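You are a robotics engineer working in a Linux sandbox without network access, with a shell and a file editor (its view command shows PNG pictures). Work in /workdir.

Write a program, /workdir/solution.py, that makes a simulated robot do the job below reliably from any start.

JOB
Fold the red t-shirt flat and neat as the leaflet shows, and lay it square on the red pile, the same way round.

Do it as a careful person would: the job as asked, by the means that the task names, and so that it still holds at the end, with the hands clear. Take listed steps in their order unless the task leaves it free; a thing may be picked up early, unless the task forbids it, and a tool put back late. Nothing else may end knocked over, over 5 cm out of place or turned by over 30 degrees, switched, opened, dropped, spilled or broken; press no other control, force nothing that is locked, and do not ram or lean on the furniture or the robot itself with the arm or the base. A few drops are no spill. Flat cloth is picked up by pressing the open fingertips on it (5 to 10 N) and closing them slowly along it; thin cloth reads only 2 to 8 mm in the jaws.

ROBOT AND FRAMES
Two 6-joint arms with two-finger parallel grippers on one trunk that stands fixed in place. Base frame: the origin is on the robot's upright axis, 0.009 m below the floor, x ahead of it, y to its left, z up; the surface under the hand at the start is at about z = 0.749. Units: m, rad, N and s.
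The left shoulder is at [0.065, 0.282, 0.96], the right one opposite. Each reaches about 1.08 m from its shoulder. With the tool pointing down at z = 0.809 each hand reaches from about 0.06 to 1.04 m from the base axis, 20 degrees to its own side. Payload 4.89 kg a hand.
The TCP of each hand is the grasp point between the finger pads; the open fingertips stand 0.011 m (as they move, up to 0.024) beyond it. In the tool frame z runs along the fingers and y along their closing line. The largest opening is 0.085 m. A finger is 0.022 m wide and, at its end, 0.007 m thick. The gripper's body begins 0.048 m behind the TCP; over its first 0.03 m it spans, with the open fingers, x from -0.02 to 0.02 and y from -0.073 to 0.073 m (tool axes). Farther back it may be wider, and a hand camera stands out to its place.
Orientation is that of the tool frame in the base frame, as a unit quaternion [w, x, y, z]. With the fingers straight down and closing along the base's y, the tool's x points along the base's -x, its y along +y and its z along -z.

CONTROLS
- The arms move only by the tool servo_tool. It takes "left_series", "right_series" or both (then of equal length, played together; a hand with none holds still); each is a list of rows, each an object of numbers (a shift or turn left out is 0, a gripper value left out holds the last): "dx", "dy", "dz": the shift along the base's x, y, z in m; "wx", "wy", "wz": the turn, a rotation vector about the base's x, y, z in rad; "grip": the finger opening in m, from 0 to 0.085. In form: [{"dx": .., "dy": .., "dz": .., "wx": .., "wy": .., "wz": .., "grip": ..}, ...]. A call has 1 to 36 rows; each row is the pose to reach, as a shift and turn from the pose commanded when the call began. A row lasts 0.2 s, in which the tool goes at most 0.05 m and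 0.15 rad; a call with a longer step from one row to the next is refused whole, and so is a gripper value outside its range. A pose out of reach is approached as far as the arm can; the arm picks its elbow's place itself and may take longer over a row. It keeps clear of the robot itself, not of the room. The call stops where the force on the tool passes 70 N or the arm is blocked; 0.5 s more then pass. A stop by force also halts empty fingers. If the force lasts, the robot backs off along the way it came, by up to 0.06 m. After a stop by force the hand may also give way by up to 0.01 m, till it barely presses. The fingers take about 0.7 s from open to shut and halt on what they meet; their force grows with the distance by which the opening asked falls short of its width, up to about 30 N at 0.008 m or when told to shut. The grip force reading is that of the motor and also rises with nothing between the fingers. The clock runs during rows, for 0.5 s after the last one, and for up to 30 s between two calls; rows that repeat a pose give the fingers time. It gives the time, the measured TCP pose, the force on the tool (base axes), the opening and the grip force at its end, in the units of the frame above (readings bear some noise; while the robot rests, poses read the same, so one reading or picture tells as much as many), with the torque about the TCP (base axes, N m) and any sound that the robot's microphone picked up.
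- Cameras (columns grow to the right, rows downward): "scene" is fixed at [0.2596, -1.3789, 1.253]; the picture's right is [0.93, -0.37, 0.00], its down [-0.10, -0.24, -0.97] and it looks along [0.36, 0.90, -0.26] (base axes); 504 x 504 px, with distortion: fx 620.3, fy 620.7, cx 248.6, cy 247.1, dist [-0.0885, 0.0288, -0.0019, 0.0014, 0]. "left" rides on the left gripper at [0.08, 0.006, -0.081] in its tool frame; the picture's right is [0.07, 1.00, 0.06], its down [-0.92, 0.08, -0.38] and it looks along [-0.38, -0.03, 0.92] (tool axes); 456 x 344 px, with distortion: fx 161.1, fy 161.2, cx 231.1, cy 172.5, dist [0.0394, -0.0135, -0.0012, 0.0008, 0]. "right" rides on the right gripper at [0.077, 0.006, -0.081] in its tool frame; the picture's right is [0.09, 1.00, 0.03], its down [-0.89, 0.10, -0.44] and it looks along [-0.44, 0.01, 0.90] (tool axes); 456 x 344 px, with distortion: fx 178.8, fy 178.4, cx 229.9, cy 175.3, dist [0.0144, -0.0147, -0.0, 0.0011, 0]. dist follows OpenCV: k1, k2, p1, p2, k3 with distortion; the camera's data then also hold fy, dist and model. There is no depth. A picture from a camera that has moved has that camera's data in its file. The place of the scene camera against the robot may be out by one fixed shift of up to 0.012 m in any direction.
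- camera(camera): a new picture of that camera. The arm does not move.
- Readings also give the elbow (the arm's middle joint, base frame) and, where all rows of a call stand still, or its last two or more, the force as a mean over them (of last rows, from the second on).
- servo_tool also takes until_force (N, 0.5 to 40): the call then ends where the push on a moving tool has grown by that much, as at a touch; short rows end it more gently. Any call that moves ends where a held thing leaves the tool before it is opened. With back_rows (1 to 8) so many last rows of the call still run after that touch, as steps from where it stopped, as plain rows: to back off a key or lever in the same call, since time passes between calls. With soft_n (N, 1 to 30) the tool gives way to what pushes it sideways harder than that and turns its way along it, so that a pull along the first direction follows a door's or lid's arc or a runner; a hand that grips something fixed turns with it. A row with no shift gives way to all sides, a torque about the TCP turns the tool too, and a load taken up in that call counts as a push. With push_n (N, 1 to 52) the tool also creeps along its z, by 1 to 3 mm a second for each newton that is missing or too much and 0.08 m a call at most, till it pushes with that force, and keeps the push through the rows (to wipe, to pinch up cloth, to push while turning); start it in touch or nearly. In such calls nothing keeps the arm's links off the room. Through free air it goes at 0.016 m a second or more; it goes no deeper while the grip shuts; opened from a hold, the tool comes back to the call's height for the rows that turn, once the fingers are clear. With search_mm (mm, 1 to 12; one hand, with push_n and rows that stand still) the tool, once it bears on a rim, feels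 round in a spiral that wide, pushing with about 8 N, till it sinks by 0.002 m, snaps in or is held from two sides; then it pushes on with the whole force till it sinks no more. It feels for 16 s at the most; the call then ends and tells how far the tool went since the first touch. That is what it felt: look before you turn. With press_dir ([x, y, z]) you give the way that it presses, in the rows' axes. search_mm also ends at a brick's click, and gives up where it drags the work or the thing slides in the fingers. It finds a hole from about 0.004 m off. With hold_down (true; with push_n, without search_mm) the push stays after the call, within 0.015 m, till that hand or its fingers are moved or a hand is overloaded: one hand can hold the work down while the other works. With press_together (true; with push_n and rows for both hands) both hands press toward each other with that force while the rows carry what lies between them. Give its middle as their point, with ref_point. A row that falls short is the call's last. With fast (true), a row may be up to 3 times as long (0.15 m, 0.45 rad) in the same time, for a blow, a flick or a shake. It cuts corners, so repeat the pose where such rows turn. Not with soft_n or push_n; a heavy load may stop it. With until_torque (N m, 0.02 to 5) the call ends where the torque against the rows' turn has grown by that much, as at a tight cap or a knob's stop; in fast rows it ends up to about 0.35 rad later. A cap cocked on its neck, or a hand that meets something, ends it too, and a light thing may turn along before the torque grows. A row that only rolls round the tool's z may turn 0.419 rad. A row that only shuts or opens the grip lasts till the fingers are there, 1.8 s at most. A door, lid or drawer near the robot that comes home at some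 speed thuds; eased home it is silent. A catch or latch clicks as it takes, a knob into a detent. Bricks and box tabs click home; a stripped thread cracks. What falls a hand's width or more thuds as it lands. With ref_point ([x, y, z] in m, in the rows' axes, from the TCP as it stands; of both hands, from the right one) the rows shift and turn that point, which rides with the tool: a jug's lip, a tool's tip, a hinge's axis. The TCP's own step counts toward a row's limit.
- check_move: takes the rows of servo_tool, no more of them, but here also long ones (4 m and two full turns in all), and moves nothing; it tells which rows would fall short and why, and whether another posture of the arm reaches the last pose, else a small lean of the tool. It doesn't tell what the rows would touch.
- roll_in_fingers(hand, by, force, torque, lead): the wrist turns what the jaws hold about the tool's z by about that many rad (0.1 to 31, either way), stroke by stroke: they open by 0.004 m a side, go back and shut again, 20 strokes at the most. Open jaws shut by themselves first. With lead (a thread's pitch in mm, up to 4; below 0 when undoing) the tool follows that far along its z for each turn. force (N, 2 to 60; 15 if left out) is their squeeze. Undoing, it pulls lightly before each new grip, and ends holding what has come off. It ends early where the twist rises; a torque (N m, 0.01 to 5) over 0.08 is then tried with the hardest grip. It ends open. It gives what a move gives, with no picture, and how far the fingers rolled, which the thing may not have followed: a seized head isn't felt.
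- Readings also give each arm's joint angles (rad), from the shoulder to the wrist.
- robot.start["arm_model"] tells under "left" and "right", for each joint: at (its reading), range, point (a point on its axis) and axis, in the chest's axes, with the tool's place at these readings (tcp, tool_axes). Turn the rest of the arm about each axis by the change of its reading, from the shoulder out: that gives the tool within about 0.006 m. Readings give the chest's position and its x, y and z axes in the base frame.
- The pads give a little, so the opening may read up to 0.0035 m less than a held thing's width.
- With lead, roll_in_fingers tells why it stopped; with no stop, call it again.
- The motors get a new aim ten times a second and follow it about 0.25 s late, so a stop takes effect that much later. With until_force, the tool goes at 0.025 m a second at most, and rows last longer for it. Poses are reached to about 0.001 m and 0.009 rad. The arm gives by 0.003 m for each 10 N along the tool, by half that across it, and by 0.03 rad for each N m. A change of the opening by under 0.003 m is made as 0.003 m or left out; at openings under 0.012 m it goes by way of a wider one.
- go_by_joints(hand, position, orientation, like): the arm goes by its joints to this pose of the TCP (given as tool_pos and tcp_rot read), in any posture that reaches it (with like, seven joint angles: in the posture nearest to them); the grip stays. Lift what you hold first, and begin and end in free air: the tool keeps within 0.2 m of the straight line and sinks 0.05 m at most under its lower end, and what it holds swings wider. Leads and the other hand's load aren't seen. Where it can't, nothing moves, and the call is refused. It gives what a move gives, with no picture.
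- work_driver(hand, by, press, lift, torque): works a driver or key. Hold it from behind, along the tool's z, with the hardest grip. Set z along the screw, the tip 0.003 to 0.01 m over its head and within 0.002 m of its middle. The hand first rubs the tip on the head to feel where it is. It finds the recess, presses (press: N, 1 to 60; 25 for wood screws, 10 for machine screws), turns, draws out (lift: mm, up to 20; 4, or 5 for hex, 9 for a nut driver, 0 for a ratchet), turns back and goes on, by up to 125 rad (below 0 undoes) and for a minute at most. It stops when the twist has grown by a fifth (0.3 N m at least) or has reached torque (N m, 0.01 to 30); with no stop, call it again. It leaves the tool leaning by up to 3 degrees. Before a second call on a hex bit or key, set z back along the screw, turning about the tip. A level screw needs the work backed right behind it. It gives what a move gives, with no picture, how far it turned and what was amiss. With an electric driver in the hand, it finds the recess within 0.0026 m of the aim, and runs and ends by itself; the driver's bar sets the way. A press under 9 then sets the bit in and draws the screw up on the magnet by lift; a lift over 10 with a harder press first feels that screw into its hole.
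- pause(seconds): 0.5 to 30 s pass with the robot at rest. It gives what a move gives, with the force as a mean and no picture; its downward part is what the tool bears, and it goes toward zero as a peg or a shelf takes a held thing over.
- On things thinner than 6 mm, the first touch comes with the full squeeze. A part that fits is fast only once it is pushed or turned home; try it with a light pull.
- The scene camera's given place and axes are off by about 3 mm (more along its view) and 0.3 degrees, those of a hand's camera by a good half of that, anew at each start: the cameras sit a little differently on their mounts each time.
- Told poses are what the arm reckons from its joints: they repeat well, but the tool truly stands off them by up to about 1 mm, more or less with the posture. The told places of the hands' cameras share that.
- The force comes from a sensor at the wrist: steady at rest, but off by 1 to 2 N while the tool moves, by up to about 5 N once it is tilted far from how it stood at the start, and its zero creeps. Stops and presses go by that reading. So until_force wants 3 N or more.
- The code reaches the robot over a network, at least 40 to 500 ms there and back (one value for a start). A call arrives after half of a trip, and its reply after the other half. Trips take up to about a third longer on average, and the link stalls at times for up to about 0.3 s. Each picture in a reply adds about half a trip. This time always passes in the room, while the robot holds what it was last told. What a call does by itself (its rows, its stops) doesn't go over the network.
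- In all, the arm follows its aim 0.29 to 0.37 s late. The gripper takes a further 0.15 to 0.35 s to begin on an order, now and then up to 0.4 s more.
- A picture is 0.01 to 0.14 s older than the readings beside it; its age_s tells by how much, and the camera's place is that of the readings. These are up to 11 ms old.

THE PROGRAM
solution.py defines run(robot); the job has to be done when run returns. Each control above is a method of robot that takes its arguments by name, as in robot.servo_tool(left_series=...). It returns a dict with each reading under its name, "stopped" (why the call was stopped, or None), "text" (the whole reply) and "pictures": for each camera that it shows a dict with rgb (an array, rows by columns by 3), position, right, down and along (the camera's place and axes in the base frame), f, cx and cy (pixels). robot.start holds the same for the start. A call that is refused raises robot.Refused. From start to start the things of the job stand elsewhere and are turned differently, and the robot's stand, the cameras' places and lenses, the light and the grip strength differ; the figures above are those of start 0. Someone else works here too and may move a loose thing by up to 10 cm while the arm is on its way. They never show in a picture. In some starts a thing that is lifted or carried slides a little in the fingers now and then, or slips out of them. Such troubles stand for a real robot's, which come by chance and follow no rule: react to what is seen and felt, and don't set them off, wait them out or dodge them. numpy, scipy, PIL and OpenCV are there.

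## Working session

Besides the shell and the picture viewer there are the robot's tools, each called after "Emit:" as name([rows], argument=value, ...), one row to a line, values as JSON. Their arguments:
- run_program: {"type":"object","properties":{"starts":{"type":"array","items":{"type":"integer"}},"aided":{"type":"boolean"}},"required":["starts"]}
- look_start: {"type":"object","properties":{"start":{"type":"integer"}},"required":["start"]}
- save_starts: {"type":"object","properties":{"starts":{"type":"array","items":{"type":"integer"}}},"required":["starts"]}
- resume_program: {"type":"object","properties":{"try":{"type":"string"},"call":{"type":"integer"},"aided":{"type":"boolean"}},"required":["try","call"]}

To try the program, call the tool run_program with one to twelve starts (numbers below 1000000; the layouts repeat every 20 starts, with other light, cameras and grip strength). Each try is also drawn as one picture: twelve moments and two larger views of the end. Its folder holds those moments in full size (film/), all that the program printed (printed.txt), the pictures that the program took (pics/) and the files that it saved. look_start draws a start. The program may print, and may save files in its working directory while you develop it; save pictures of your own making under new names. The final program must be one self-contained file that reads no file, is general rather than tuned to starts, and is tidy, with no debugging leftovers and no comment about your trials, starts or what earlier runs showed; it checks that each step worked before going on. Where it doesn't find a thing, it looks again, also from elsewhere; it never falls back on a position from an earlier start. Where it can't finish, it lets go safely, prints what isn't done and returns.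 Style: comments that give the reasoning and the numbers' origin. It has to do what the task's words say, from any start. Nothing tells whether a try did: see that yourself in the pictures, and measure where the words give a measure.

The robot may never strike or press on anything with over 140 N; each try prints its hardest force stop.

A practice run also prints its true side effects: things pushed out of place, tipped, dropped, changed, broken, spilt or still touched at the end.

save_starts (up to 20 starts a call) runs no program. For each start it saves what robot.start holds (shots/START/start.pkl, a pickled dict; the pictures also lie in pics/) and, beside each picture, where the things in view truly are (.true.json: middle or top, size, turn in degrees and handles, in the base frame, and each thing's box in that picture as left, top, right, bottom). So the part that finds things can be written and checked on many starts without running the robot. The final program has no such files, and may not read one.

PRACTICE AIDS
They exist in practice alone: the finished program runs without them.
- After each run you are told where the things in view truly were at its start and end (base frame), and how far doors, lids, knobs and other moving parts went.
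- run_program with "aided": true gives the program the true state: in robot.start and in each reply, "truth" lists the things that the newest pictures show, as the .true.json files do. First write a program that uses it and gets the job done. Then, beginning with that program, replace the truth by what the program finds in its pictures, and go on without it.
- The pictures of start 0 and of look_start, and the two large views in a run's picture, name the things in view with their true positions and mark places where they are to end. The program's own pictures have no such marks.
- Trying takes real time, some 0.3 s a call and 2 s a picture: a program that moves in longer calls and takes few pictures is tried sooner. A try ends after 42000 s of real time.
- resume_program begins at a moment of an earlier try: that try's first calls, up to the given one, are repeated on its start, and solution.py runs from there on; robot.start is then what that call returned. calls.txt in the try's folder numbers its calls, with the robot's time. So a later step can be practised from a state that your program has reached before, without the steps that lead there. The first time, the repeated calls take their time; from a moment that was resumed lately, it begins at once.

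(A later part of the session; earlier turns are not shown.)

```bash
cd /workdir && sed -n 1,420p src/g_job*
```

```text
# ---------------------------------------------------------------- handling cloth

HELD_WIDTH = 0.001             # empty jaws read 0; the task gives 2 mm at least for cloth
WHOLE_CREASE = 0.005           # all eight layers read 6 to 7.5 mm in the jaws, four under 4 mm
HOVER = 0.13                   # clears the heap and shows the camera the cloth below
BRISK = 0.08                   # m a row, for lifting
DOWN = [0, 0, -1]


class Fingers:
    """Pressing, pinching and letting go."""

    def __init__(self, hands, scout):
        self.hands, self.scout, self.room = hands, scout, hands.room

    def holding(self):
        return [hand for hand in HANDS if HELD_WIDTH < self.hands.width(hand) < 0.028]

    def touching_height(self, pose, opening, thickness):
        """A pose's height when the higher finger meets the cloth or the lower one the table."""
        tool_x, tool_y, tool_z = np.abs(rotation_of(pose)[2])
        return (self.room.z + max(thickness - tool_y * opening / 2, tool_y * (opening / 2 + 0.007))
                + 0.011 * tool_x - tip_rise(opening) * tool_z)

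    def press(self, sight, plan, opening, thickness, force):
        """Set the open fingertips on the cloth, after a last look that it has not been moved."""
        hands = self.hands
        poses = {hand: track[0].copy() for hand, track in plan.items()}
        _, above = self.scout.planner.plan([[raised(pose, HOVER)] for pose in poses.values()],
                                           pressed=(), orders=[tuple(plan)], held=True)
        hands.go({hand: track[0] for hand, track in above.items()}, opening, plan)
        if sight and not all(self.scout.still_there(sight, hand, plan[hand][0][:2]) for hand in poses):
            raise Setback('the shirt is no longer where it was seen')
        unloaded = {hand: hands.force(hand)[2] for hand in poses}
        for pose in poses.values():
            pose[2] = self.touching_height(pose, opening, thickness) - 0.001
        hands.follow({hand: [raised(pose, 0.025), pose] for hand, pose in poses.items()}, [ROW_SHIFT, 0.013])
        for rows in (3, 3, 5, 8, 12, 20):
            if all(hands.force(hand)[2] - unloaded[hand] > 2.5 for hand in poses):
                return
            hands.play({hand: np.array([hands.pose[hand]] * rows) for hand in poses}, push_n=force, press_dir=DOWN)
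        raise Setback('the fingertips met nothing')

    def pinch(self, sight, plan, layers, opening=PINCH_OPENING):
        """Take the cloth's edge at the start of each hand's track.

        One finger presses on the cloth and stays there while the other, just clear of the
        table, sweeps the edge up against it. So the rest of the shirt does not move. With no
        sight of an edge, both fingers close on the spot between them.
        """
        hands = self.hands
        sweeps = dict.fromkeys(plan, np.zeros(6))
        for hand, track in plan.items() if sight else ():
            closing = rotation_of(track[0])[:, 1]
            inward = np.sign(np.diff(sight.depth(track[0][:2] + np.outer((-0.02, 0.02), closing[:2]))))
            sweeps[hand] = np.r_[inward * closing * opening / 2, 0, 0, 0]
        self.press(sight, plan, opening, layers * LAYER, PRESS_N)
        # The fingers lag the arm by about a row.
        shut, moved = np.array([[0, 0, 1, 2, 3, 4, 5, 5], [0, 0, 0, 1, 2, 3, 4, 5]]) / 5
        hands.play({hand: hands.pose[hand] + np.outer(moved, sweeps[hand]) for hand in plan},
                   opening * (1 - shut), push_n=PRESS_N, press_dir=DOWN)
        self.check_hold(plan)

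    def slide(self, sight, plan, thickness, force):
        """Press on something with the fingers wide apart and take it along the tracks."""
        hands = self.hands
        self.press(sight, plan, WIDE_OPEN, thickness, force)
        level = {}
        for hand, track in plan.items():
            heights = np.array([self.touching_height(pose, WIDE_OPEN, thickness) for pose in track])
            level[hand] = np.c_[track[:, :2], hands.pose[hand][2] + heights - heights[0], track[:, 3:]][1:]
        hands.follow(level, 0.02, push_n=force, press_dir=DOWN)
        hands.follow({hand: hands.arms[hand].drawn_in([raised(hands.pose[hand], 0.08)]) for hand in plan})

    def check_hold(self, plan):
        if set(self.holding()) != set(plan):
            raise Setback('a hand has no cloth in it')

    def let_go(self, holders, opening=0.03):
        """Open at least that far and draw the fingers back along themselves, then up."""
        hands = self.hands
        tracks = {hand: hands.arms[hand].drawn_in([hands.pose[hand], *withdrawn(hands.pose[hand])]) for hand in holders}
        hands.follow(tracks, [ROW_SHIFT, 0.023, ROW_SHIFT], np.clip(max(map(hands.width, holders)), opening, WIDE_OPEN))


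def stages_of(plan, first, last=None):
    return {hand: track[first:last] for hand, track in plan.items()}


class Shirt:
    """What is remembered about the shirt from one look to the next."""

    def __init__(self):
        self.frame = None          # where it was last laid
        self.laid_by = None        # 'tips' or 'hem'
        self.hem_lays = 0          # since the last shake
        self.fetches = 0           # slides since it was last lifted


class Skill:
    """A part of the job. All parts share the robot and what is known of the room and the shirt."""

    def __init__(self, fingers, shirt):
        self.fingers, self.shirt, self.scout = fingers, shirt, fingers.scout
        self.hands, self.room, self.planner = fingers.hands, fingers.room, fingers.scout.planner


# ---------------------------------------------------------------- sliding the shirt within reach

SLIDE_COST = 6.0               # what it is worth not to have to shift the shirt or the pile
LONGEST_PUSH = 0.22            # flat cloth buckles when 0.27 m of it are pushed ahead of the fingers


class Slider(Skill):
    """The skill that the others build on: where a step is out of reach, the shirt is slid first."""

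    def slide_plan(self, outline, frames):
        """How to press on a shirt so that it follows these frames without buckling, or None."""
        room, planner, rim = self.room, self.planner, outline[::8]
        passed = np.array([frame.world(rim) for frame in frames])
        if room.clear(passed[1:]).min() < -0.01 or room.table.outside(passed[1:]).max() > OVERHANG + 0.02:
            return None
        settings = dict(pressed=range(len(frames)))
        closings = np.radians([90, 45, 135, 0])
        if np.linalg.norm(rim - rim.mean(0), axis=1).max() < 0.18:
            return planner.best([(0, 0, closing) for closing in closings],
                                lambda closing: [slide_track(frames, room.z, rim.mean(0), closing)], **settings)[1]
        spots = rim.mean(0) + lattice(*[np.arange(-0.28, 0.29, 0.04)] * 2).reshape(-1, 2)
        spots = spots[[cv2.pointPolygonTest(rim.astype(np.float32), tuple(spot), True) > 0.05 for spot in spots]]
        if len(spots) < 2:
            return None
        tracks = np.array([[slide_track(frames, room.z, spot, closing) for closing in closings] for spot in spots])
        left, right = (planner.alone(hand, tracks, **settings) for hand in HANDS)
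        # For each spot and bit of the rim: how far that is pushed ahead of it, or borne along beside it.
        way = angle_of((frames[2].local(passed[3]) - frames[2].local(passed[1])).T)
        ahead, aside = (dot(rim - spots[:, None], heading(angle).T) for angle in (way, way + np.pi / 2))
        burdens = np.maximum(ahead, 0.7 * np.abs(aside))
        options = []
        for k, j in itertools.permutations(range(len(spots)), 2):
            burden, crossed = np.minimum(burdens[k], burdens[j]).max(), (spots[j] - spots[k]) @ frames[2].axes[:, 1]
            if burden < LONGEST_PUSH and np.linalg.norm(spots[k] - spots[j]) > 0.15:
                options.append((left[k].min() + right[j].min(), 40 * burden + 5 * crossed,
                                [tracks[k, left[k].argmin()], tracks[j, right[j].argmin()]]))
        return planner.best(options, lambda pair: pair, tries=4, **settings)[1]

    def bring_within_reach(self, sight, frame, outline, step, worth=IMPOSSIBLE):
        """Slide the shirt toward a place where a step costs less than `worth`. Its new frame, or None."""
        room, planner, pivot = self.room, self.planner, outline.mean(0)
        goals = []
        for turn in np.radians(sorted(range(-175, 176, 14), key=abs)):
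            if len(goals) > 2 and abs(turn) > min(goal[0] for goal in goals):
                break
            places, costs = room.places(outline, [frame.angle + turn])
            costs += [abs(turn) + 8 * np.linalg.norm(place.world(pivot) - frame.world(pivot)) for place in places]
            places, costs = places[costs < worth], costs[costs < worth]
            found = planner.best(zip(planner.step_costs(places, step), costs, places),
                                 lambda place: step(place, room.z), tries=5)
            if found[0] < min(worth, IMPOSSIBLE):
                goals.append(found)
        goals.sort(key=lambda goal: goal[0])
        for some in (goals[:3], goals[3:]):
            for share, (_, _, goal) in itertools.product((1, 0.6, 0.35, 0.2), some):
                frames = on_the_way(frame, goal, np.linspace(0, share, 5), pivot)
                plan = self.slide_plan(outline, frames)
                if plan:
                    self.fingers.slide(sight, plan, LAYER * min(2 * SHIRT_AREA / sight.area, 8), 5)
                    self.scout.shirt_at = frames[-1].world(pivot)
                    return frames[-1]
        return None

    def fetch(self, sight, step):
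        """Slide a shirt that is not yet in order, if a few slides have not been spent on that already.

        `step` gets the frame that takes points of the table to where their cloth would then be.
        """
        shirt = self.shirt
        shirt.fetches += 1
        moved = shirt.fetches < 5 and self.bring_within_reach(sight, UNMOVED, sight.rim, step)
        if moved and shirt.frame:
            shirt.frame = Frame(moved.world(shirt.frame.centre), shirt.frame.angle + moved.angle)
        return bool(moved)

    def slide_for(self, sight, state, *steps, worth=IMPOSSIBLE):
        """Slide the shirt, folded as far as `state` says, toward where one of these steps can be
        done. False if there is no such place."""
        for step in steps:
            frame = self.bring_within_reach(sight, self.shirt.frame, folded_outline(*state), step, worth)
            if frame:
                self.shirt.frame = frame
                return True
        return False


# ---------------------------------------------------------------- spreading it face down

WIDEST_HOLD = 0.56             # from a cuff to the far corner of the hem, less the bites
ASKEW = (0, 0.4, -0.4)         # how far a corner may be pinched off its best line, in rad


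class Spreader(Slider):
    """Shakes the heap out till the hem shows, and lays the shirt down by that."""

    def __init__(self, fingers, shirt):
        super().__init__(fingers, shirt)
        self.chance = np.random.default_rng(0)

    def tips(self, sight):
        """Pairs of places to take a crumpled shirt by, best first: sharp corners far apart.

        A corner beside the print is part of the chest, not of a cuff or the hem. What hung
        lowest in the last shake is a true end of the shirt, and taking it brings a new shape.
        """
        found = []
        for k, angle, inward in sight.corners(widest=np.radians(148)):
            on_chest = (np.linalg.norm(sight.pizza - sight.rim[k], axis=1) < 0.045).sum() > 20
            found.append((sight.rim[k] + 1.2 * BITE * inward, inward, 0.05 * angle + 0.1 * on_chest))
        pairs = [[np.array(part) for part in zip(*pair)] for pair in itertools.combinations(found, 2)]

        def dislike(pair):
            spots, _, flaws = pair
            hung = 0
            if self.shirt.laid_by == 'tips':
                hung = self.shirt.frame.local(spots)[:, 0].max() + self.chance.uniform(0, 0.06)
            return flaws.sum() - np.linalg.norm(spots[0] - spots[1]) - hung

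        return [pair[:2] for pair in sorted(pairs, key=dislike)]

    def lift(self, sight, plan, layers, frame, by):
        """Pinch the shirt and carry it to where it hangs free, ready to be laid out in a frame."""
        self.fingers.pinch(sight, plan, layers)
        self.shirt.frame, self.shirt.laid_by, self.shirt.fetches = frame, by, 0
        self.scout.shirt_at = frame.centre
        self.hands.follow(stages_of(plan, 1, 5), [0.02, BRISK, BRISK, BRISK])
        self.fingers.check_hold(plan)

    def shaking_places(self):
        """Options for laying down a shirt that hangs from any two tips."""
        room, planner = self.room, self.planner
        frames, further = room.places(OUTLINE * [-1, 1], room.headings(15))
        rough = planner.step_costs(frames, lambda frame, z: lay_tracks(frame, z, WIDEST_HOLD), pressed=())
        frames, further, rough = (part[rough < IMPOSSIBLE] for part in (frames, further, rough))
        # What trails some 0.3 m behind the hands is to be taken next.
        further += np.minimum(20, planner.step_costs(frames, lambda frame, z: take_tracks(
            frame, z, [(0.08, 0.17), (0.08, -0.17)], [(-1, 0)] * 2)))
        # It should also hang over the table, in case it slips, and have room to turn out wide.
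        outposts = [(-0.1, 0.3), (-0.1, -0.3), (TOP + 0.06, 0)]
        further += [20 * np.maximum(0.08 - room.free(frame.world(outposts)), 0).sum()
                    + 2 * abs(frame.axes[1] @ unit(frame.centre)) for frame in frames]
        return list(zip(rough, further, frames))

    def shake_out(self, sight):
        """Take two tips, pull the cloth taut between them and lay it down again."""
        hands, planner, z = self.hands, self.planner, self.room.z
        places = self.shaking_places()
        for rank, (spots, inward) in enumerate(self.tips(sight)[:6]):
            take = take_tracks(UNMOVED, z, spots, inward)
            if planner.plan(take, turns=ASKEW)[0] > IMPOSSIBLE:
                if rank == 0 and self.fetch(sight, lambda moved, z: take_tracks(moved, z, spots, inward)):
                    return
                continue
            span, line = max(np.linalg.norm(spots[0] - spots[1]) - 0.02, 0.33), angle_of(spots[0] - spots[1])
            options = [(rough, further + 0.5 * abs(wrap(frame.angle + order * np.pi / 2 - line)), (frame, order))
                       for rough, further, frame in places for order in (1, -1)]
            _, plan, option = planner.best(options, lambda option: np.concatenate([
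                joined(take[::option[1]], lay_tracks(option[0], z, span, FROM_SIDES), 2)[:, :5],
                lay_tracks(option[0], z, WIDEST_HOLD, FROM_SIDES)], 1), turns=ASKEW)
            if plan:
                break
        else:
            return self.hang_from_one_hand(sight)
        self.shirt.hem_lays = 0
        self.lift(sight, plan, 3, option[0], 'tips')
        hands.follow(stages_of(plan, 5, 6), 0.005, until_force=4)
        # The cloth takes about 130 N a metre, so 24 mm less leaves 1 N of pull.
        span = np.linalg.norm((hands.pose['left'] - hands.pose['right'])[:2]) - 0.024
        tracks = np.array(lay_tracks(self.shirt.frame, z, span))
        tracks[..., 3] = [track[5:, 3] for track in plan.values()]
        hands.follow(planner.demand(tracks, pressed=(), orders=[tuple(plan)], held=True))
        self.fingers.let_go(plan)

    def hang_from_one_hand(self, sight):
        """For a shirt that two hands cannot take."""
        options = [(0, angle, take_tracks(UNMOVED, self.room.z, [sight.rim[k] + 1.2 * BITE * inward], [inward]))
                   for k, angle, inward in sight.corners(widest=np.radians(170))]
        plan = self.planner.best(options, lambda tracks: tracks, turns=ASKEW)[1]
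        if not plan:
            raise GiveUp('the shirt is out of reach')
        self.fingers.pinch(sight, plan, 3)
        self.trail(*plan)

    def trail(self, hand):
        """Lay a shirt that hangs from one hand down at length, where both its ends can be taken."""
        room, planner = self.room, self.planner
        frames, further = room.places(resample(Frame((0, 0), 0, (0.64, 0.24)).corners()), room.headings(30))
        further += np.minimum(20, planner.step_costs(frames, lambda frame, z: take_tracks(
            frame, z, [(TOP, 0), (-TOP, 0)], [(-1, 0), (1, 0)])))
        _, plan, frame = planner.best([(0, cost, frame) for cost, frame in zip(further, frames)],
                                      lambda frame: lay_tracks(frame, room.z, 0)[:1],
                                      tries=100, pressed=(), orders=[(hand,)])
        if not plan:
            raise GiveUp('there is no place within reach to lay the shirt down')
        self.shirt.laid_by, self.shirt.hem_lays, self.shirt.fetches = None, 0, 0
        self.scout.shirt_at = frame.centre
        self.hands.go({hand: plan[hand][0]}, None, plan)
        self.hands.follow(stages_of(plan, 1))
        self.fingers.let_go(plan)

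    def folding_places(self, angles):
        """Options for laying the shirt by its hem, with what the steps that follow would cost there."""
        room, planner = self.room, self.planner
        frames, narrow = room.places(OUTLINE, angles)
        rough = planner.step_costs(frames, lay_tracks, pressed=())
        frames, narrow, rough = (part[rough < IMPOSSIBLE] for part in (frames, narrow, rough))
        # With the collar pointing the pile's way, the arms would cross in turning the shirt over.
        narrow += [SLIDE_COST * (frame.axes[0] @ room.pile.axes[0] > 0.15) for frame in frames]
        steps = [functools.partial(side_tracks, side=1), functools.partial(side_tracks, side=-1),
                 hem_tracks, lift_tracks]
        # A step that is out of reach costs a slide, which suits the shirt less while it lies open.
        most = SLIDE_COST * np.array([4, 4, 1, 1])
        costs = np.minimum(np.transpose([planner.step_costs(frames, step) for step in steps]), most)
        # The rough costs ignore the other arm, so the promising places are planned in full.
        least = np.inf
        for k in np.argsort(rough + narrow + costs.sum(1)):
            if rough[k] + narrow[k] + costs[k].sum() < least + 1.5:
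                costs[k] = np.minimum([planner.plan(step(frames[k], room.z))[0] for step in steps], most)
                least = min(least, rough[k] + narrow[k] + costs[k].sum())
        return list(zip(rough, narrow + costs.sum(1), frames))

    def lay_by_hem(self, sight, hem):
        """Take the hem's corners, let the shirt hang and lay it face down."""
        planner, z = self.planner, self.room.z
        lying = Frame(hem.mean(0), angle_of(hem[1] - hem[0]) + np.pi / 2)
        up, left = lying.axes
        spots = np.array([within_edges(sight, corner + BITE * (up - side * left), side * left, -up)
                          for corner, side in zip(hem, (1, -1))])
        way = -1 if sight.shows_front(lying) else 1

        def tracks(frame, inward, moved=UNMOVED):
            return joined(take_tracks(moved, z, spots, inward @ lying.axes)[::way],
                          lay_tracks(frame, z, closing=inward * [way, 1]), 2)

        angles, places = self.room.headings(15), []
        handy = way * up @ heading(angles) > -0.3
        for some in (angles[handy], angles[~handy]):
            found = self.folding_places(some)
            places += found
            # A corner that is taken from its side can be reached further off, but lies less smooth afterwards.
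            options = [(rough, further + extra + 1 - way * up @ frame.axes[0], (frame, inward))
                       for rough, further, frame in found for extra, inward in ((0, FROM_HEM), (2, FROM_SIDES))]
            _, plan, option = planner.best(options, lambda option: tracks(*option))
            if plan:
                self.shirt.hem_lays += 1
                self.lift(sight, plan, 2, option[0], 'hem')
                self.hands.follow(stages_of(plan, 5))
                return self.fingers.let_go(plan)
        frame = planner.best(places, lambda frame: lay_tracks(frame, z), pressed=())[2]
        if not frame:
            raise GiveUp('too little of the table is within reach to spread the shirt')
        if not self.fetch(sight, lambda moved, z: tracks(frame, FROM_SIDES, moved)):
            self.shake_out(sight)


# ---------------------------------------------------------------- folding it

# How far the shirt is folded: which sides are in, and whether the hem is up.
FLAT, SIDES_IN, HALVED = ((), False), ((1, -1), False), ((1, -1), True)
STATES = (FLAT, ((1,), False), ((-1,), False), SIDES_IN, HALVED)


class Folder(Slider):
    """The leaflet's three folds."""

    def recognise(self, sight):
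        """How far the shirt is folded, or None if it is not in order.

        A well laid shirt fits within 22 mm, and a twisted one not within 50. A flat one in
        between is worth laying once more.
        """
        shirt = self.shirt
        best = (0.035, None, shirt.frame)
        for state in STATES if shirt.laid_by == 'hem' else ():
            outline = folded_outline(*state)
            if abs(sight.area / cv2.contourArea(outline.astype(np.float32)) - 1) < 0.25:
                frame, misfit = sight.fit(outline, shirt.frame, self.room.table)
                if misfit < best[0]:
                    best = (misfit, state, frame)
        misfit, state, shirt.frame = best
        return None if state == FLAT and misfit > 0.026 and shirt.hem_lays < 2 else state

    def fold(self, sight, plan, layers):
        self.fingers.pinch(sight, plan, layers)
        try:
            self.hands.follow(stages_of(plan, 1), 0.035)
            self.fingers.check_hold(plan)
        except Setback:
            # Taking back what is still held leaves the shirt as it lay.
            self.hands.follow({hand: track[1::-1] for hand, track in plan.items()}, 0.035)
            raise
        self.fingers.let_go(plan)

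    def fold_side(self, sight, done):
        sides = [side for side in (1, -1) if side not in done]
        plan = self.planner.best([(0, 0, side) for side in sides], lambda side: side_tracks(
            self.shirt.frame, self.room.z, side, sight, 7, bool(done)), turns=ASKEW)[1]
        if plan:
            self.fold(sight, plan, 2)
        elif not self.slide_for(sight, (done, False), *(functools.partial(side_tracks, side=side) for side in sides)):
            raise GiveUp('a side of the shirt cannot be brought within reach')

    def fold_hem(self, sight):
        room, frame = self.room, self.shirt.frame
        cost, plan = self.planner.plan(hem_tracks(frame, room.z, sight, 7))
        if cost < IMPOSSIBLE and room.table.outside(frame.world((TOP, 0))) < 0.03:
            self.fold(sight, plan, 4)
        elif not self.slide_for(sight, SIDES_IN, hem_tracks):
            raise GiveUp('the hem cannot be brought within reach')
```

```bash
cd /workdir && sed -n 420,666p src/g_job*
```

```text
# ---------------------------------------------------------------- laying it on the pile

TOE_IN = np.radians(15)
PILE_SIZE = (0.244, 0.215)     # round its widest parts
NEAT = 0.018                   # the leaflet's limit for the distance from the pile's edges
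PUSH_OPENING = 0.075           # wide, so that the pile turns square to the two fingertips


class Stacker(Slider):
    """Turns the folded shirt over onto the pile. A pile that only one hand reaches is drawn
    nearer for that, and afterwards pushed back."""

    def __init__(self, fingers, shirt):
        super().__init__(fingers, shirt)
        self.home = None           # where the pile belongs, once it has been drawn nearer

    def transfer_tracks(self, frame, z, sight=None):
        lifts = lift_tracks(frame, z, sight)
        span = np.linalg.norm((lifts[0][-1] - lifts[1][-1])[:2])
        return joined(lifts, pile_tracks(self.room.pile, z + self.room.pile_height, span))

    def transfer_plan(self, sight):
        """Fingers that swing apart while they hold the crease work the inner flaps out of the
        fold. So they turn toward each other after the pinch, and keep that lean if they can."""
        tracks = self.transfer_tracks(self.shirt.frame, self.room.z, sight)
        plain = self.planner.demand(tracks)
        inward = tracks[::-1, :, :2] - tracks[:, :, :2]
        inward /= np.linalg.norm(inward, axis=-1, keepdims=True)
        gained = TOE_IN * (np.arange(tracks.shape[1]) > 0)
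        needed = dot(np.array(list(plain.values()))[..., 4:], inward) - gained
        # Stages 6 and 7 lie over the pile's far edge, where an arm may have to lean in order to reach.
        at_pinch = np.maximum(needed[:, 0], needed[:, 6:8].max(1) - np.radians(5))
        tracks[..., 4:] += (at_pinch[:, None] + gained)[..., None] * inward
        cost, plan = self.planner.plan(tracks)
        return plan if cost < IMPOSSIBLE else plain

    def put_on_pile(self, sight):
        """True once the shirt is on the pile; False if it had to be slid first."""
        hands, room = self.hands, self.room
        self.scout.measure_pile()
        drawing, stand = self.pile_stand()
        with room.imagine(pile=stand):
            cost = self.planner.plan(self.transfer_tracks(self.shirt.frame, room.z, sight))[0]
            cost += IMPOSSIBLE * (stand.outside(sight.rim).min() < 0.005)
            if cost > 1.5 * SLIDE_COST and self.slide_for(sight, HALVED, self.transfer_tracks, worth=cost - SLIDE_COST):
                return False
        if cost > IMPOSSIBLE:
            raise GiveUp('the folded shirt cannot be brought within reach')
        if drawing:
            self.home = self.home or room.pile
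            self.fingers.slide(None, drawing, room.pile_height, 10)
            room.pile = stand
            self.scout.measure_pile()
        plan = self.transfer_plan(sight)
        self.fingers.pinch(sight, plan, 4, CREASE_OPENING)
        if min(map(hands.width, plan)) < WHOLE_CREASE:
            raise Setback('a hand has missed some layers of the crease')
        self.shirt.laid_by = None
        hands.follow(stages_of(plan, 1, 3))
        self.fingers.check_hold(plan)
        hands.follow(stages_of(plan, 3), [ROW_SHIFT] * 4 + [0.035] * 3 + [0.02])
        self.fingers.let_go(plan)
        return True

    def pile_stand(self):
        """The plan that draws the pile to where both hands reach over it, or None if it can stay; and that place."""
        room, planner, pile = self.room, self.planner, self.room.pile
        top = room.z + room.pile_height
        staying = planner.plan(pile_tracks(pile, top), pressed=())[0]
        if staying < SLIDE_COST:
            return None, pile
        goals = [Frame(pile.centre + shift, pile.angle, pile.size)
                 for shift in lattice(*[np.arange(-0.44, 0.45, 0.02)] * 2).reshape(-1, 2)]
        goals = [goal for goal in goals if room.table.outside(goal.corners()).max() < -0.02
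                 and room.leaflet.outside(resample(goal.corners())[::10]).min() > 0.03]
        costs = planner.step_costs(goals, lambda goal, z: pile_tracks(goal, top), pressed=())
        effort = np.array([2 + 20 * np.linalg.norm(goal.centre - pile.centre) for goal in goals])
        options = [(planner.plan(pile_tracks(goals[k], top), pressed=())[0] + effort[k], goals[k])
                   for k in np.argsort(costs + effort)[:60]]
        options = [(0, cost + 300 * self.left_over(goal), goal) for cost, goal in options if cost < IMPOSSIBLE]
        cost, plan, goal = planner.best(options, lambda goal: [slide_track(on_the_way(pile, goal, (0, 0.5, 1)), top)],
                                        pressed=range(3), turns=(0, 0.7, -0.7))
        if min(cost, staying) >= IMPOSSIBLE:
            raise GiveUp('the pile is out of reach for two hands')
        return (plan, goal) if cost < staying else (None, pile)

    def next_push(self, pile, home):
        """The plan that pushes the pile toward its home, square to one side, and where it then stands; or None."""
        room = self.room
        missing = -home.local(pile.centre)
        for axis in np.argsort(-np.abs(missing)):
            way, by = np.sign(missing[axis]) * home.axes[axis], min(abs(missing[axis]), 0.15)
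            if by < 0.016:
                break
            goal = Frame(pile.centre + by * way, home.angle, pile.size)
            # The fingers slant, which keeps the gripper off the shirt on top. Their tips meet the
            # second shirt from below, well above the table, so they may set out from beyond its rim.
            side = pile.centre - home.size[axis] / 2 * way
            track = [pose_at(side + along * way, room.z + height, left_of(way), LET_GO_LEAN * way)
                     for along, height in ((-0.045, HOVER), (-0.045, 0.016), (by, 0.016))]
            with room.imagine(pile=goal, table=Frame(room.table.centre, room.table.angle, room.table.size + 0.2)):
                cost, plan = self.planner.plan([track], pressed=(1, 2))
            if cost < IMPOSSIBLE:
                return plan, goal
        return None

    def left_over(self, stand):
        """How far from its home the pile would end, if it were pushed back from a stand."""
        home = self.home or self.room.pile
        with self.room.imagine(pile_height=self.room.pile_height + FOLDED_HEIGHT):
            while push := self.next_push(stand, home):
                stand = push[1]
        return np.linalg.norm(stand.centre - home.centre)

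    def push_home(self):
        """Give the pile the next push that it needs. True if it needs none."""
        hands, room = self.hands, self.room
        self.scout.measure_pile()
        push = self.next_push(room.pile, self.home)
        if not push:
            if np.linalg.norm(room.pile.centre - self.home.centre) > 0.04:
                raise GiveUp('no hand reaches the side that has to be pushed')
            return True
        plan, goal = push
        hands.go({hand: track[0] for hand, track in plan.items()}, PUSH_OPENING, plan)
        hands.follow(stages_of(plan, 1), [0.03, 0.012])
        room.pile = goal
        self.fingers.let_go(plan, WIDE_OPEN)
        return False

    def lies_neatly(self):
        """Whether the shirt on the pile shows its print in the middle and upright, and nothing juts out."""
        bare = self.room.pile
        try:
            pile, pizza = self.scout.sight_pile()
            jut = Frame((0, 0), 0, PILE_SIZE).outside(self.scout.silhouette()).max()
        except Setback:
            return False
        shift = np.abs(bare.local(pizza.mean(0)) - bare.local(self.scout.pile_print.mean(0))).max()
        print(f'On the pile: the print is {shift * 1000:.0f} mm off, the cloth juts out by {jut * 1000:.0f} mm.')
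        return shift < 0.025 and jut < NEAT and abs(wrap(pile.angle - bare.angle)) < np.radians(10)

    def take_off_pile(self):
        """Lift the shirt off the pile again by its middle. Gives the hand that holds it."""
        room = self.room
        track = [pose_at(room.pile.centre, room.z + room.pile_height + up, room.pile.axes[1]) for up in (0, 0.3)]
        plan = self.planner.demand([track], turns=(0, 0.8, -0.8))
        self.fingers.pinch(None, plan, room.pile_height / LAYER, CREASE_OPENING)
        self.hands.follow(stages_of(plan, 1))
        return next(iter(plan))


# ---------------------------------------------------------------- the whole job

MOST_STEPS = 40                # six steps do it if nothing goes wrong
MOST_SETBACKS = 12


class Job:
    def __init__(self, robot):
        self.room, self.shirt = Room(), Shirt()
        self.hands = Hands(robot, self.room)
        self.scout = Scout(self.hands, Planner(self.hands.arms, self.room))
        self.fingers = Fingers(self.hands, self.scout)
        self.spreader, self.folder, self.stacker = (
            skill(self.fingers, self.shirt) for skill in (Spreader, Folder, Stacker))

    def step(self):
        """Look at the shirt and do what it needs next. True once it lies neatly on the pile."""
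        shirt = self.shirt
        if self.scout.pile_print is None:
            self.scout.survey()
        sight = self.scout.sight_shirt()
        if not sight:
            if self.scout.feel_pile() < self.room.pile_height + LAYER:
                raise GiveUp('the shirt is neither on the table nor on the pile')
            return self.accept_or_take_back()
        state = self.folder.recognise(sight)
        if not state or state != HALVED and sight.shows_front(Frame(shirt.frame.world((-TOP, 0)), shirt.frame.angle)):
            # What two lays by the hem have not straightened is twisted, and a third would not help.
            hem = sight.hem() if shirt.hem_lays < 2 + bool(state) else None
            if hem is None:
                self.spreader.shake_out(sight)
            else:
                self.spreader.lay_by_hem(sight, hem)
        elif state == HALVED:
            return self.stacker.put_on_pile(sight) and self.accept_or_take_back()
        elif state == SIDES_IN:
            self.folder.fold_hem(sight)
        else:
            self.folder.fold_side(sight, state[0])
        return False

    def accept_or_take_back(self):
        """True if the shirt lies neatly on the pile; if not, it goes back onto the table."""
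        height = self.room.pile_height + FOLDED_HEIGHT
        with self.room.imagine(pile_height=height):
            holder = None if self.stacker.lies_neatly() else self.stacker.take_off_pile()
        if holder:
            self.spreader.trail(holder)
        else:
            self.room.pile_height = height
        return not holder

    def put_down(self):
        """Lay whatever is still held on the free part of the table and let go of it."""
        hands, room = self.hands, self.room
        high = [hand for hand in self.fingers.holding()
                if hands.pose[hand][2] > room.z + 0.06 or room.free(hands.pose[hand]) < 0]
        keeper = max(high, key=hands.width, default=None)
        self.fingers.let_go([hand for hand in HANDS if hand != keeper])
        if keeper:
            self.spreader.trail(keeper)
        return True

    def rest(self):
        self.hands.go({hand: self.hands.home(hand) for hand in HANDS}, WIDE_OPEN)
        return True

    def persist(self, what, step):
        """Repeat a step till it reports its end, freeing the hands after each setback. False if it never does."""
        setbacks, upset, why = 0, False, 'it took too many steps'
        for _ in range(MOST_STEPS):
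            try:
                upset = upset and not self.put_down()
                if step():
                    return True
            except (Setback, GiveUp) as trouble:
                setbacks, upset = setbacks + 1, True
                if isinstance(trouble, GiveUp) or setbacks > MOST_SETBACKS:
                    why = trouble
                    break
                print('Trying again:', trouble)
        print(f'Not done: {what} ({why}).')
        return False


def run(robot):
    job = Job(robot)
    if job.persist('folding the shirt and laying it on the pile', job.step):
        print('The shirt lies folded on the pile.')
    else:
        job.persist('laying down what was held', job.put_down)
    if job.stacker.home:
        job.persist('putting the pile back', job.stacker.push_home)
    job.persist('taking the hands away', job.rest)
```

```bash
cd /workdir && cat src/f_moves.py src/d_shirt.py
```

```text
# ---------------------------------------------------------------- the tracks of each step
#
# Each step is laid out in the shirt's frame, so that it can be tried on paper for any place
# on the table. A track begins where the finger on the cloth stands during the pinch.

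BITE = 0.025                   # from the cloth's edge to that finger
LAYER = 0.0028                 # fingertips on the flat shirt's two layers stand 5.6 mm high
SLOPE_SHARE = 0.55
HANG = LENGTH + 0.035          # held this high by any edge, the shirt clears the table
LET_GO_LEAN = np.radians(35)   # fingers that point back along the cloth leave its edge flat
CREASE_OPENING = 0.056         # the eight layers of the last crease bulge further out
CREASE_HELD = 0.022            # how far that crease comes to lie behind the fingertips
CREASE_SPAN = FOLDED_SIZE[1] - 2 * BITE
FROM_HEM = np.array([(1, 0), (1, 0)])       # the ways in which two pinches sweep the cloth
FROM_SIDES = np.array([(0, -1), (0, 1)])
UNMOVED = Frame((0, 0), 0)


def pinch_pose(spot, z, inward, layers=2, opening=PINCH_OPENING):
    """Open fingers with one tip on a spot of the cloth. They lean so that the other tip,
    beyond the cloth's edge, is just clear of the table."""
    slope = (SLOPE_SHARE * layers * LAYER) / opening
    return pose_at(spot - inward * opening / 2, z + 0.005, inward, slope * inward)


def carried(before, after, stages):
    """Stages between two pairs of poses, in which the pair turns about its middle as one body."""
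    pairs = np.array([before, after])
    middles = pairs[..., :2].mean(1, keepdims=True)
    pairs[..., :2] -= middles
    turn = wrap(angle_of(pairs[1, 0]) - angle_of(pairs[0, 0]))
    pairs[1, :, 3] = pairs[0, :, 3] + turn + wrap(pairs[1, :, 3] - pairs[0, :, 3] - turn)
    poses = np.zeros((2, stages, 6))
    for k, share in enumerate(np.linspace(0, 1, stages + 2)[1:-1]):
        for pair, middle, weight, angle in zip(pairs, middles, (1 - share, share), turn * np.array([share, share - 1])):
            axes = Frame((0, 0), angle).axes
            poses[:, k] += weight * np.c_[middle + pair[:, :2] @ axes, pair[:, 2], pair[:, 3] + angle, pair[:, 4:] @ axes]
    return poses


def joined(first, second, stages=3):
    """Two pairs of tracks, with the carry from the one to the other."""
    first, second = np.array(first), np.array(second)
    return np.concatenate([first, carried(first[:, -1], second[:, 0], stages), second], 1)


def take_tracks(frame, z, spots, inward):
    """Pinch the cloth's edge at these spots and raise it a little."""
    return [[pinch_pose(spot, z, into), pose_at(spot, z + 0.04, into)]
            for spot, into in zip(frame.world(spots), inward @ frame.axes)]


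def lay_tracks(frame, z, span=2 * (HALF_WIDTH - BITE) + 0.005, closing=FROM_HEM):
    """Lay the hanging shirt down a 45 degree slope, so that it trails behind the hands."""
    end = BITE - TOP
    stages = ((end + HANG, HANG, 0), (end + HANG / 2, HANG / 2, 0), (end + 0.05, 0.045, 0.7), (end, 0.016, 0.7))
    return [[pose_at(frame.world((along, side * span / 2)), z + height, across @ frame.axes,
                     share * LET_GO_LEAN * frame.axes[0]) for along, height, share in stages]
            for side, across in zip((1, -1), closing)]


def fold_tracks(spots, landings, z, layers, stages):
    """Carry cloth over a crease. The arc is a quarter flatter than a circle, or it would lift the crease."""
    return [[pinch_pose(spot, z, unit(landing - spot), layers)]
            + [pose_at(spot + (landing - spot) * (1 - np.cos(np.pi * share)) / 2,
                       z + 0.005 + share * (2 * layers * LAYER + 0.003)
                       + 0.375 * np.linalg.norm(landing - spot) * np.sin(np.pi * share),
                       landing - spot, share * LET_GO_LEAN * unit(spot - landing))
               for share in np.linspace(0, 1, stages)[1:]] for spot, landing in zip(spots, landings)]


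def within_edges(sight, spot, *outward):
    """The spot, moved till it is one bite from the true edges in these directions."""
    for direction in outward if sight else ():
        spot = sight.edge(spot, direction) - BITE * direction
    return spot


def side_tracks(frame, z, side, sight=None, stages=3, second=False):
    """One hand takes the hem's corner, the other the cuff near its upper corner.

    The second crease is measured from where the first truly lies, so that they run parallel.
    """
    up, out = frame.axes * [[1], [side]]
    hem, cuff = frame.world(HALF_OUTLINE[[0, 3]] * [1, side])
    if sight:
        cuff = sight.rim[np.argmax(sight.rim @ (out + 0.25 * up))]
    spots = np.array([within_edges(sight, hem + BITE * (up - out), out, -up),
                      within_edges(sight, cuff - 0.012 * up, out) - (0 if sight else BITE) * out])
    along = frame.local(spots)[:, 0]
    opposite = frame.world(np.c_[along, -side * crease(along)])
    if second:
        opposite = np.array([sight.edge(point, -out) for point in opposite])
    across = unit(out - TAPER * up)
    beyond = (spots - opposite) @ across - 2 * crease(along)
    return fold_tracks(spots, spots - 2 * np.outer(beyond, across), z, 2, stages)


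def hem_tracks(frame, z, sight=None, stages=3):
    """Both hands take the hem by the creases and lay it level with the collar's top."""
    spots = np.array([within_edges(sight, frame.world((BITE - TOP, side * (crease(-TOP) - BITE))),
                                   side * frame.axes[1], -frame.axes[0]) for side in (1, -1)])
    landings = frame.world(np.c_[np.full(2, TOP - BITE), frame.local(spots)[:, 1]])
    return fold_tracks(spots, landings, z, 4, stages)


def lift_tracks(frame, z, sight=None):
    """Peel the folded shirt off the table by its last crease, where the fingers clamp the flaps too."""
    up, left = frame.axes
    spots = [within_edges(sight, frame.world((BITE, side * CREASE_SPAN / 2)), -up, side * left) + 0.003 * up
             for side in (1, -1)]
    return [[pinch_pose(spot, z, up, 4, CREASE_OPENING)]
            + [pose_at(spot + along * up, z + height, up) for along, height in ((0.04, 0.13), (0.16, 0.3))]
            for spot in spots]


def pile_tracks(pile, z, span=CREASE_SPAN):
    """Draw the hanging shirt from the pile's far edge to its near one, which turns it over."""
    hang = TOP - CREASE_HELD
    stages = ((hang - 0.11, hang + 0.03, 0), (hang + 0.01, hang + 0.018, 0), (hang / 2 + 0.005, hang / 2 + 0.014, 0.3),
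              (0.025, 0.04, 0.85), (0, 0.02, 1))
    return [[pose_at(pile.world((CREASE_HELD - FOLDED_SIZE[0] / 2 + along, side * span / 2)), z + height,
                     -pile.axes[0], share * 0.5 * LET_GO_LEAN * pile.axes[0]) for along, height, share in stages]
            for side in (-1, 1)]


def on_the_way(frame, goal, shares, pivot=(0, 0)):
    """Frames between two, the pivot going straight and the rest turning about it."""
    turn, start, end = wrap(goal.angle - frame.angle), frame.world(pivot), goal.world(pivot)
    frames = [Frame(start + share * (end - start), frame.angle + share * turn) for share in shares]
    return [Frame(at.world(np.negative(pivot)), at.angle) for at in frames]


def slide_track(frames, z, spot=(0, 0), closing=np.pi / 2):
    """Fingertips that press on a spot of a thing, and shift and turn with it through these frames."""
    return [pose_at(at.world(spot), z + 0.005, heading(at.angle + closing)) for at in frames]


# ---------------------------------------------------------------- the shirt in the pictures
#
# The shirt's frame has its origin in the middle of the body and its first axis toward the
# collar. The outline was measured on the shirt lying flat.

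LENGTH, HALF_WIDTH = 0.486, 0.171
TOP = LENGTH / 2
HALF_OUTLINE = np.array([(-TOP, HALF_WIDTH),                 # corner of the hem
                         (TOP - 0.197, HALF_WIDTH),          # armpit
                         (TOP - 0.197, 0.218),               # lower corner of the cuff
                         (TOP - 0.117, 0.264),               # upper corner of the cuff
                         (TOP - 0.050, 0.150),               # shoulder
                         (TOP, 0.050),                       # side of the collar
                         (TOP - 0.008, 0.025)])              # back of the neck
OUTLINE = resample(np.vstack([HALF_OUTLINE, HALF_OUTLINE[::-1] * [1, -1]]))
SHIRT_AREA = cv2.contourArea(OUTLINE.astype(np.float32))
FOLDED_SIZE = (0.236, 0.2)     # half the length less what the crease takes up; the leaflet's width
FOLDED_HEIGHT = 0.025
TAPER = 0.025


def crease(along):
    """How far a side crease lies from the middle. The creases close in toward the hem, because the
    narrow flaps there unroll by some 2 cm when the folded shirt is turned over."""
    return 0.098 + TAPER * along


def folded_outline(sides, halved=False):
    """The outline with these sides (1: left, -1: right) folded in, and the hem up if halved."""
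    along, across = OUTLINE.T
    for side in sides:
        across = side * np.minimum(side * across, crease(along.clip(0) if halved else along))
    # The hem fills in a part of the shoulders' slope.
    return resample(np.c_[(along + 0.012).clip(0.004, TOP - 0.004) if halved else along, across])


def sleeveless(points):
    """An outline cut off at the shoulders: a sleeve that lies turned in is folded away just as well."""
    widest = np.where(points[:, 0] > 0, HALF_OUTLINE[4, 1], np.inf)
    return np.c_[points[:, 0], points[:, 1].clip(-widest, widest)]


class Sight:
    """The shirt as seen from above."""

    def __init__(self, grid, mask, printed):
        self.grid, self.mask = grid, mask
        self.rim = grid.outline(mask)
        self.centre = grid.xy[mask].mean(0)
        self.area = mask.sum() * grid.cell ** 2
        self.depths = grid.cell * np.where(mask, ndimage.distance_transform_edt(mask) - 0.5,
                                           0.5 - ndimage.distance_transform_edt(~mask))
        self.pizza, self.letters = (grid.xy[(self.depths > -0.015) & part] for part in printed)

    def depth(self, points):
        """How far points lie inside the rim."""
        pixels = (np.atleast_2d(points) - self.grid.origin) / self.grid.cell
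        return ndimage.map_coordinates(self.depths, pixels.T[::-1], order=1, mode='nearest')

    def edge(self, point, outward):
        """Where the line through a point leaves the cloth, as near that point as it does."""
        steps = np.arange(-0.08, 0.08, 0.001)
        inside = self.depth(point + steps[:, None] * outward) > 0
        leaves = steps[:-1][inside[:-1] & ~inside[1:]]
        if not len(leaves):
            raise Setback('an edge of the shirt is not where it should be')
        return point + leaves[np.abs(leaves).argmin()] * outward

    def corners(self, arm=0.026, widest=np.radians(130)):
        """Where the rim juts out: its index there, the angle, and the direction into the cloth."""
        steps = round(arm / RIM_STEP)
        ahead, behind = (np.roll(self.rim, k, 0) - self.rim for k in (-steps, steps))
        angles = (angle_of(behind.T) - angle_of(ahead.T)) % (2 * np.pi)
        sharpest = angles == ndimage.minimum_filter1d(angles, 2 * steps + 1, mode='wrap')
        return [(k, angles[k], heading(angle_of(ahead[k]) + angles[k] / 2))
                for k in np.flatnonzero(sharpest & (angles < widest))]

    def hem(self):
        """The two corners of the hem, or None: a straight edge as long as the shirt is wide,
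        from which both sides leave at right angles."""
        best = (1, None)
        for (first, *_), (second, *_) in itertools.permutations(self.corners(0.04), 2):
            rim = np.roll(self.rim, -first, 0)
            last = (second - first) % len(rim)
            along, inward = Frame(rim[0], angle_of(rim[last] - rim[0])).local(rim).T
            if last + 90 < len(rim):
                width = along[last]
                sides = np.r_[along[-45:], along[last:last + 45] - width]
                flaw = max(abs(width - 2 * HALF_WIDTH + 0.015) / 0.05, np.abs(inward[:last]).max() / 0.04,
                           np.abs(sides).max() / 0.04, 0.06 / max(min(inward[-45], inward[last + 45]), 1e-3))
                if flaw < best[0]:
                    best = (flaw, rim[[0, last]])
        return best[1]

    def shows_front(self, hem):
        """Whether the print's lettering shows, which lies half way up the front.

        A collar end that has flopped over onto the back shows print too, but with the pizza
        nearer the hem. The counted part of the lettering covers some 550 cells.
        """
        up, across = hem.local(self.letters).T
        in_place = (np.abs(up - TOP) < 0.03) & (np.abs(np.abs(across) - 0.05) < 0.02)
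        return in_place.sum() - (hem.local(self.pizza)[:, 0] < TOP - 0.03).sum() > 200

    def fit(self, outline, guess, table):
        """The shirt's frame if it has this outline, and the worst misfit either way.

        What hangs over the table's rim is left out.
        """
        def on_table(points):
            return points[table.outside(frame.world(points)) < -0.012]

        body, frame = sleeveless(outline), guess
        shift = self.rim[table.outside(self.rim) < -0.012].mean(0) - guess.world(on_table(outline).mean(0))
        frame = Frame(guess.centre + shift, guess.angle)
        for scale in (0.02, 0.004):
            firm = on_table(outline[(body == outline).all(1)][::3])
            place = optimize.least_squares(lambda place: self.depth(Frame(place[:2], place[2]).world(firm)),
                                           np.r_[frame.centre, frame.angle], loss='cauchy', f_scale=scale, x_scale=(1, 1, 5)).x
            frame = Frame(place[:2], place[2])
        seen = sleeveless(frame.local(self.rim))
        return frame, max(cKDTree(one).query(on_table(other))[0].max() for one, other in ((body, seen), (seen, body)))


def find_pile(picture, z, near):
    """The pile's footprint, its first axis toward the collar, and the cells of its print; or None.

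    The pizza slice points away from the collar, so its cells are skewed that way.
    """
    grid = Grid(near, 0.34, 0.002)
    colours, shown = grid.draw(picture, z)
    if shown.mean() < 0.2:
        return None
    colours = balanced(colours, shown)
    red = ndimage.binary_opening(cloth(colours) & shown, iterations=2)
    found = blobs(ndimage.binary_opening(ndimage.binary_fill_holes(red), iterations=6), 0.035 / grid.cell ** 2)
    for blob in sorted(found, key=lambda blob: np.linalg.norm(grid.xy[blob].mean(0) - near))[:1]:
        slices = blobs(ndimage.binary_fill_holes(yellow(colours, red & blob)), 0.002 / grid.cell ** 2)
        centre, size, degrees = cv2.minAreaRect(grid.xy[blob].astype(np.float32))
        if slices and max(size) < 0.31 and shown[ndimage.binary_dilation(blob, iterations=3)].all():
            cells = grid.xy[max(slices, key=np.sum)]
            quarter = min(range(4), key=lambda k: np.mean(
                ((cells - cells.mean(0)) @ heading(np.radians(degrees + 90 * k))) ** 3))
            return Frame(centre, wrap(np.radians(degrees + 90 * quarter)), np.roll(size, quarter)), cells
    return None
```

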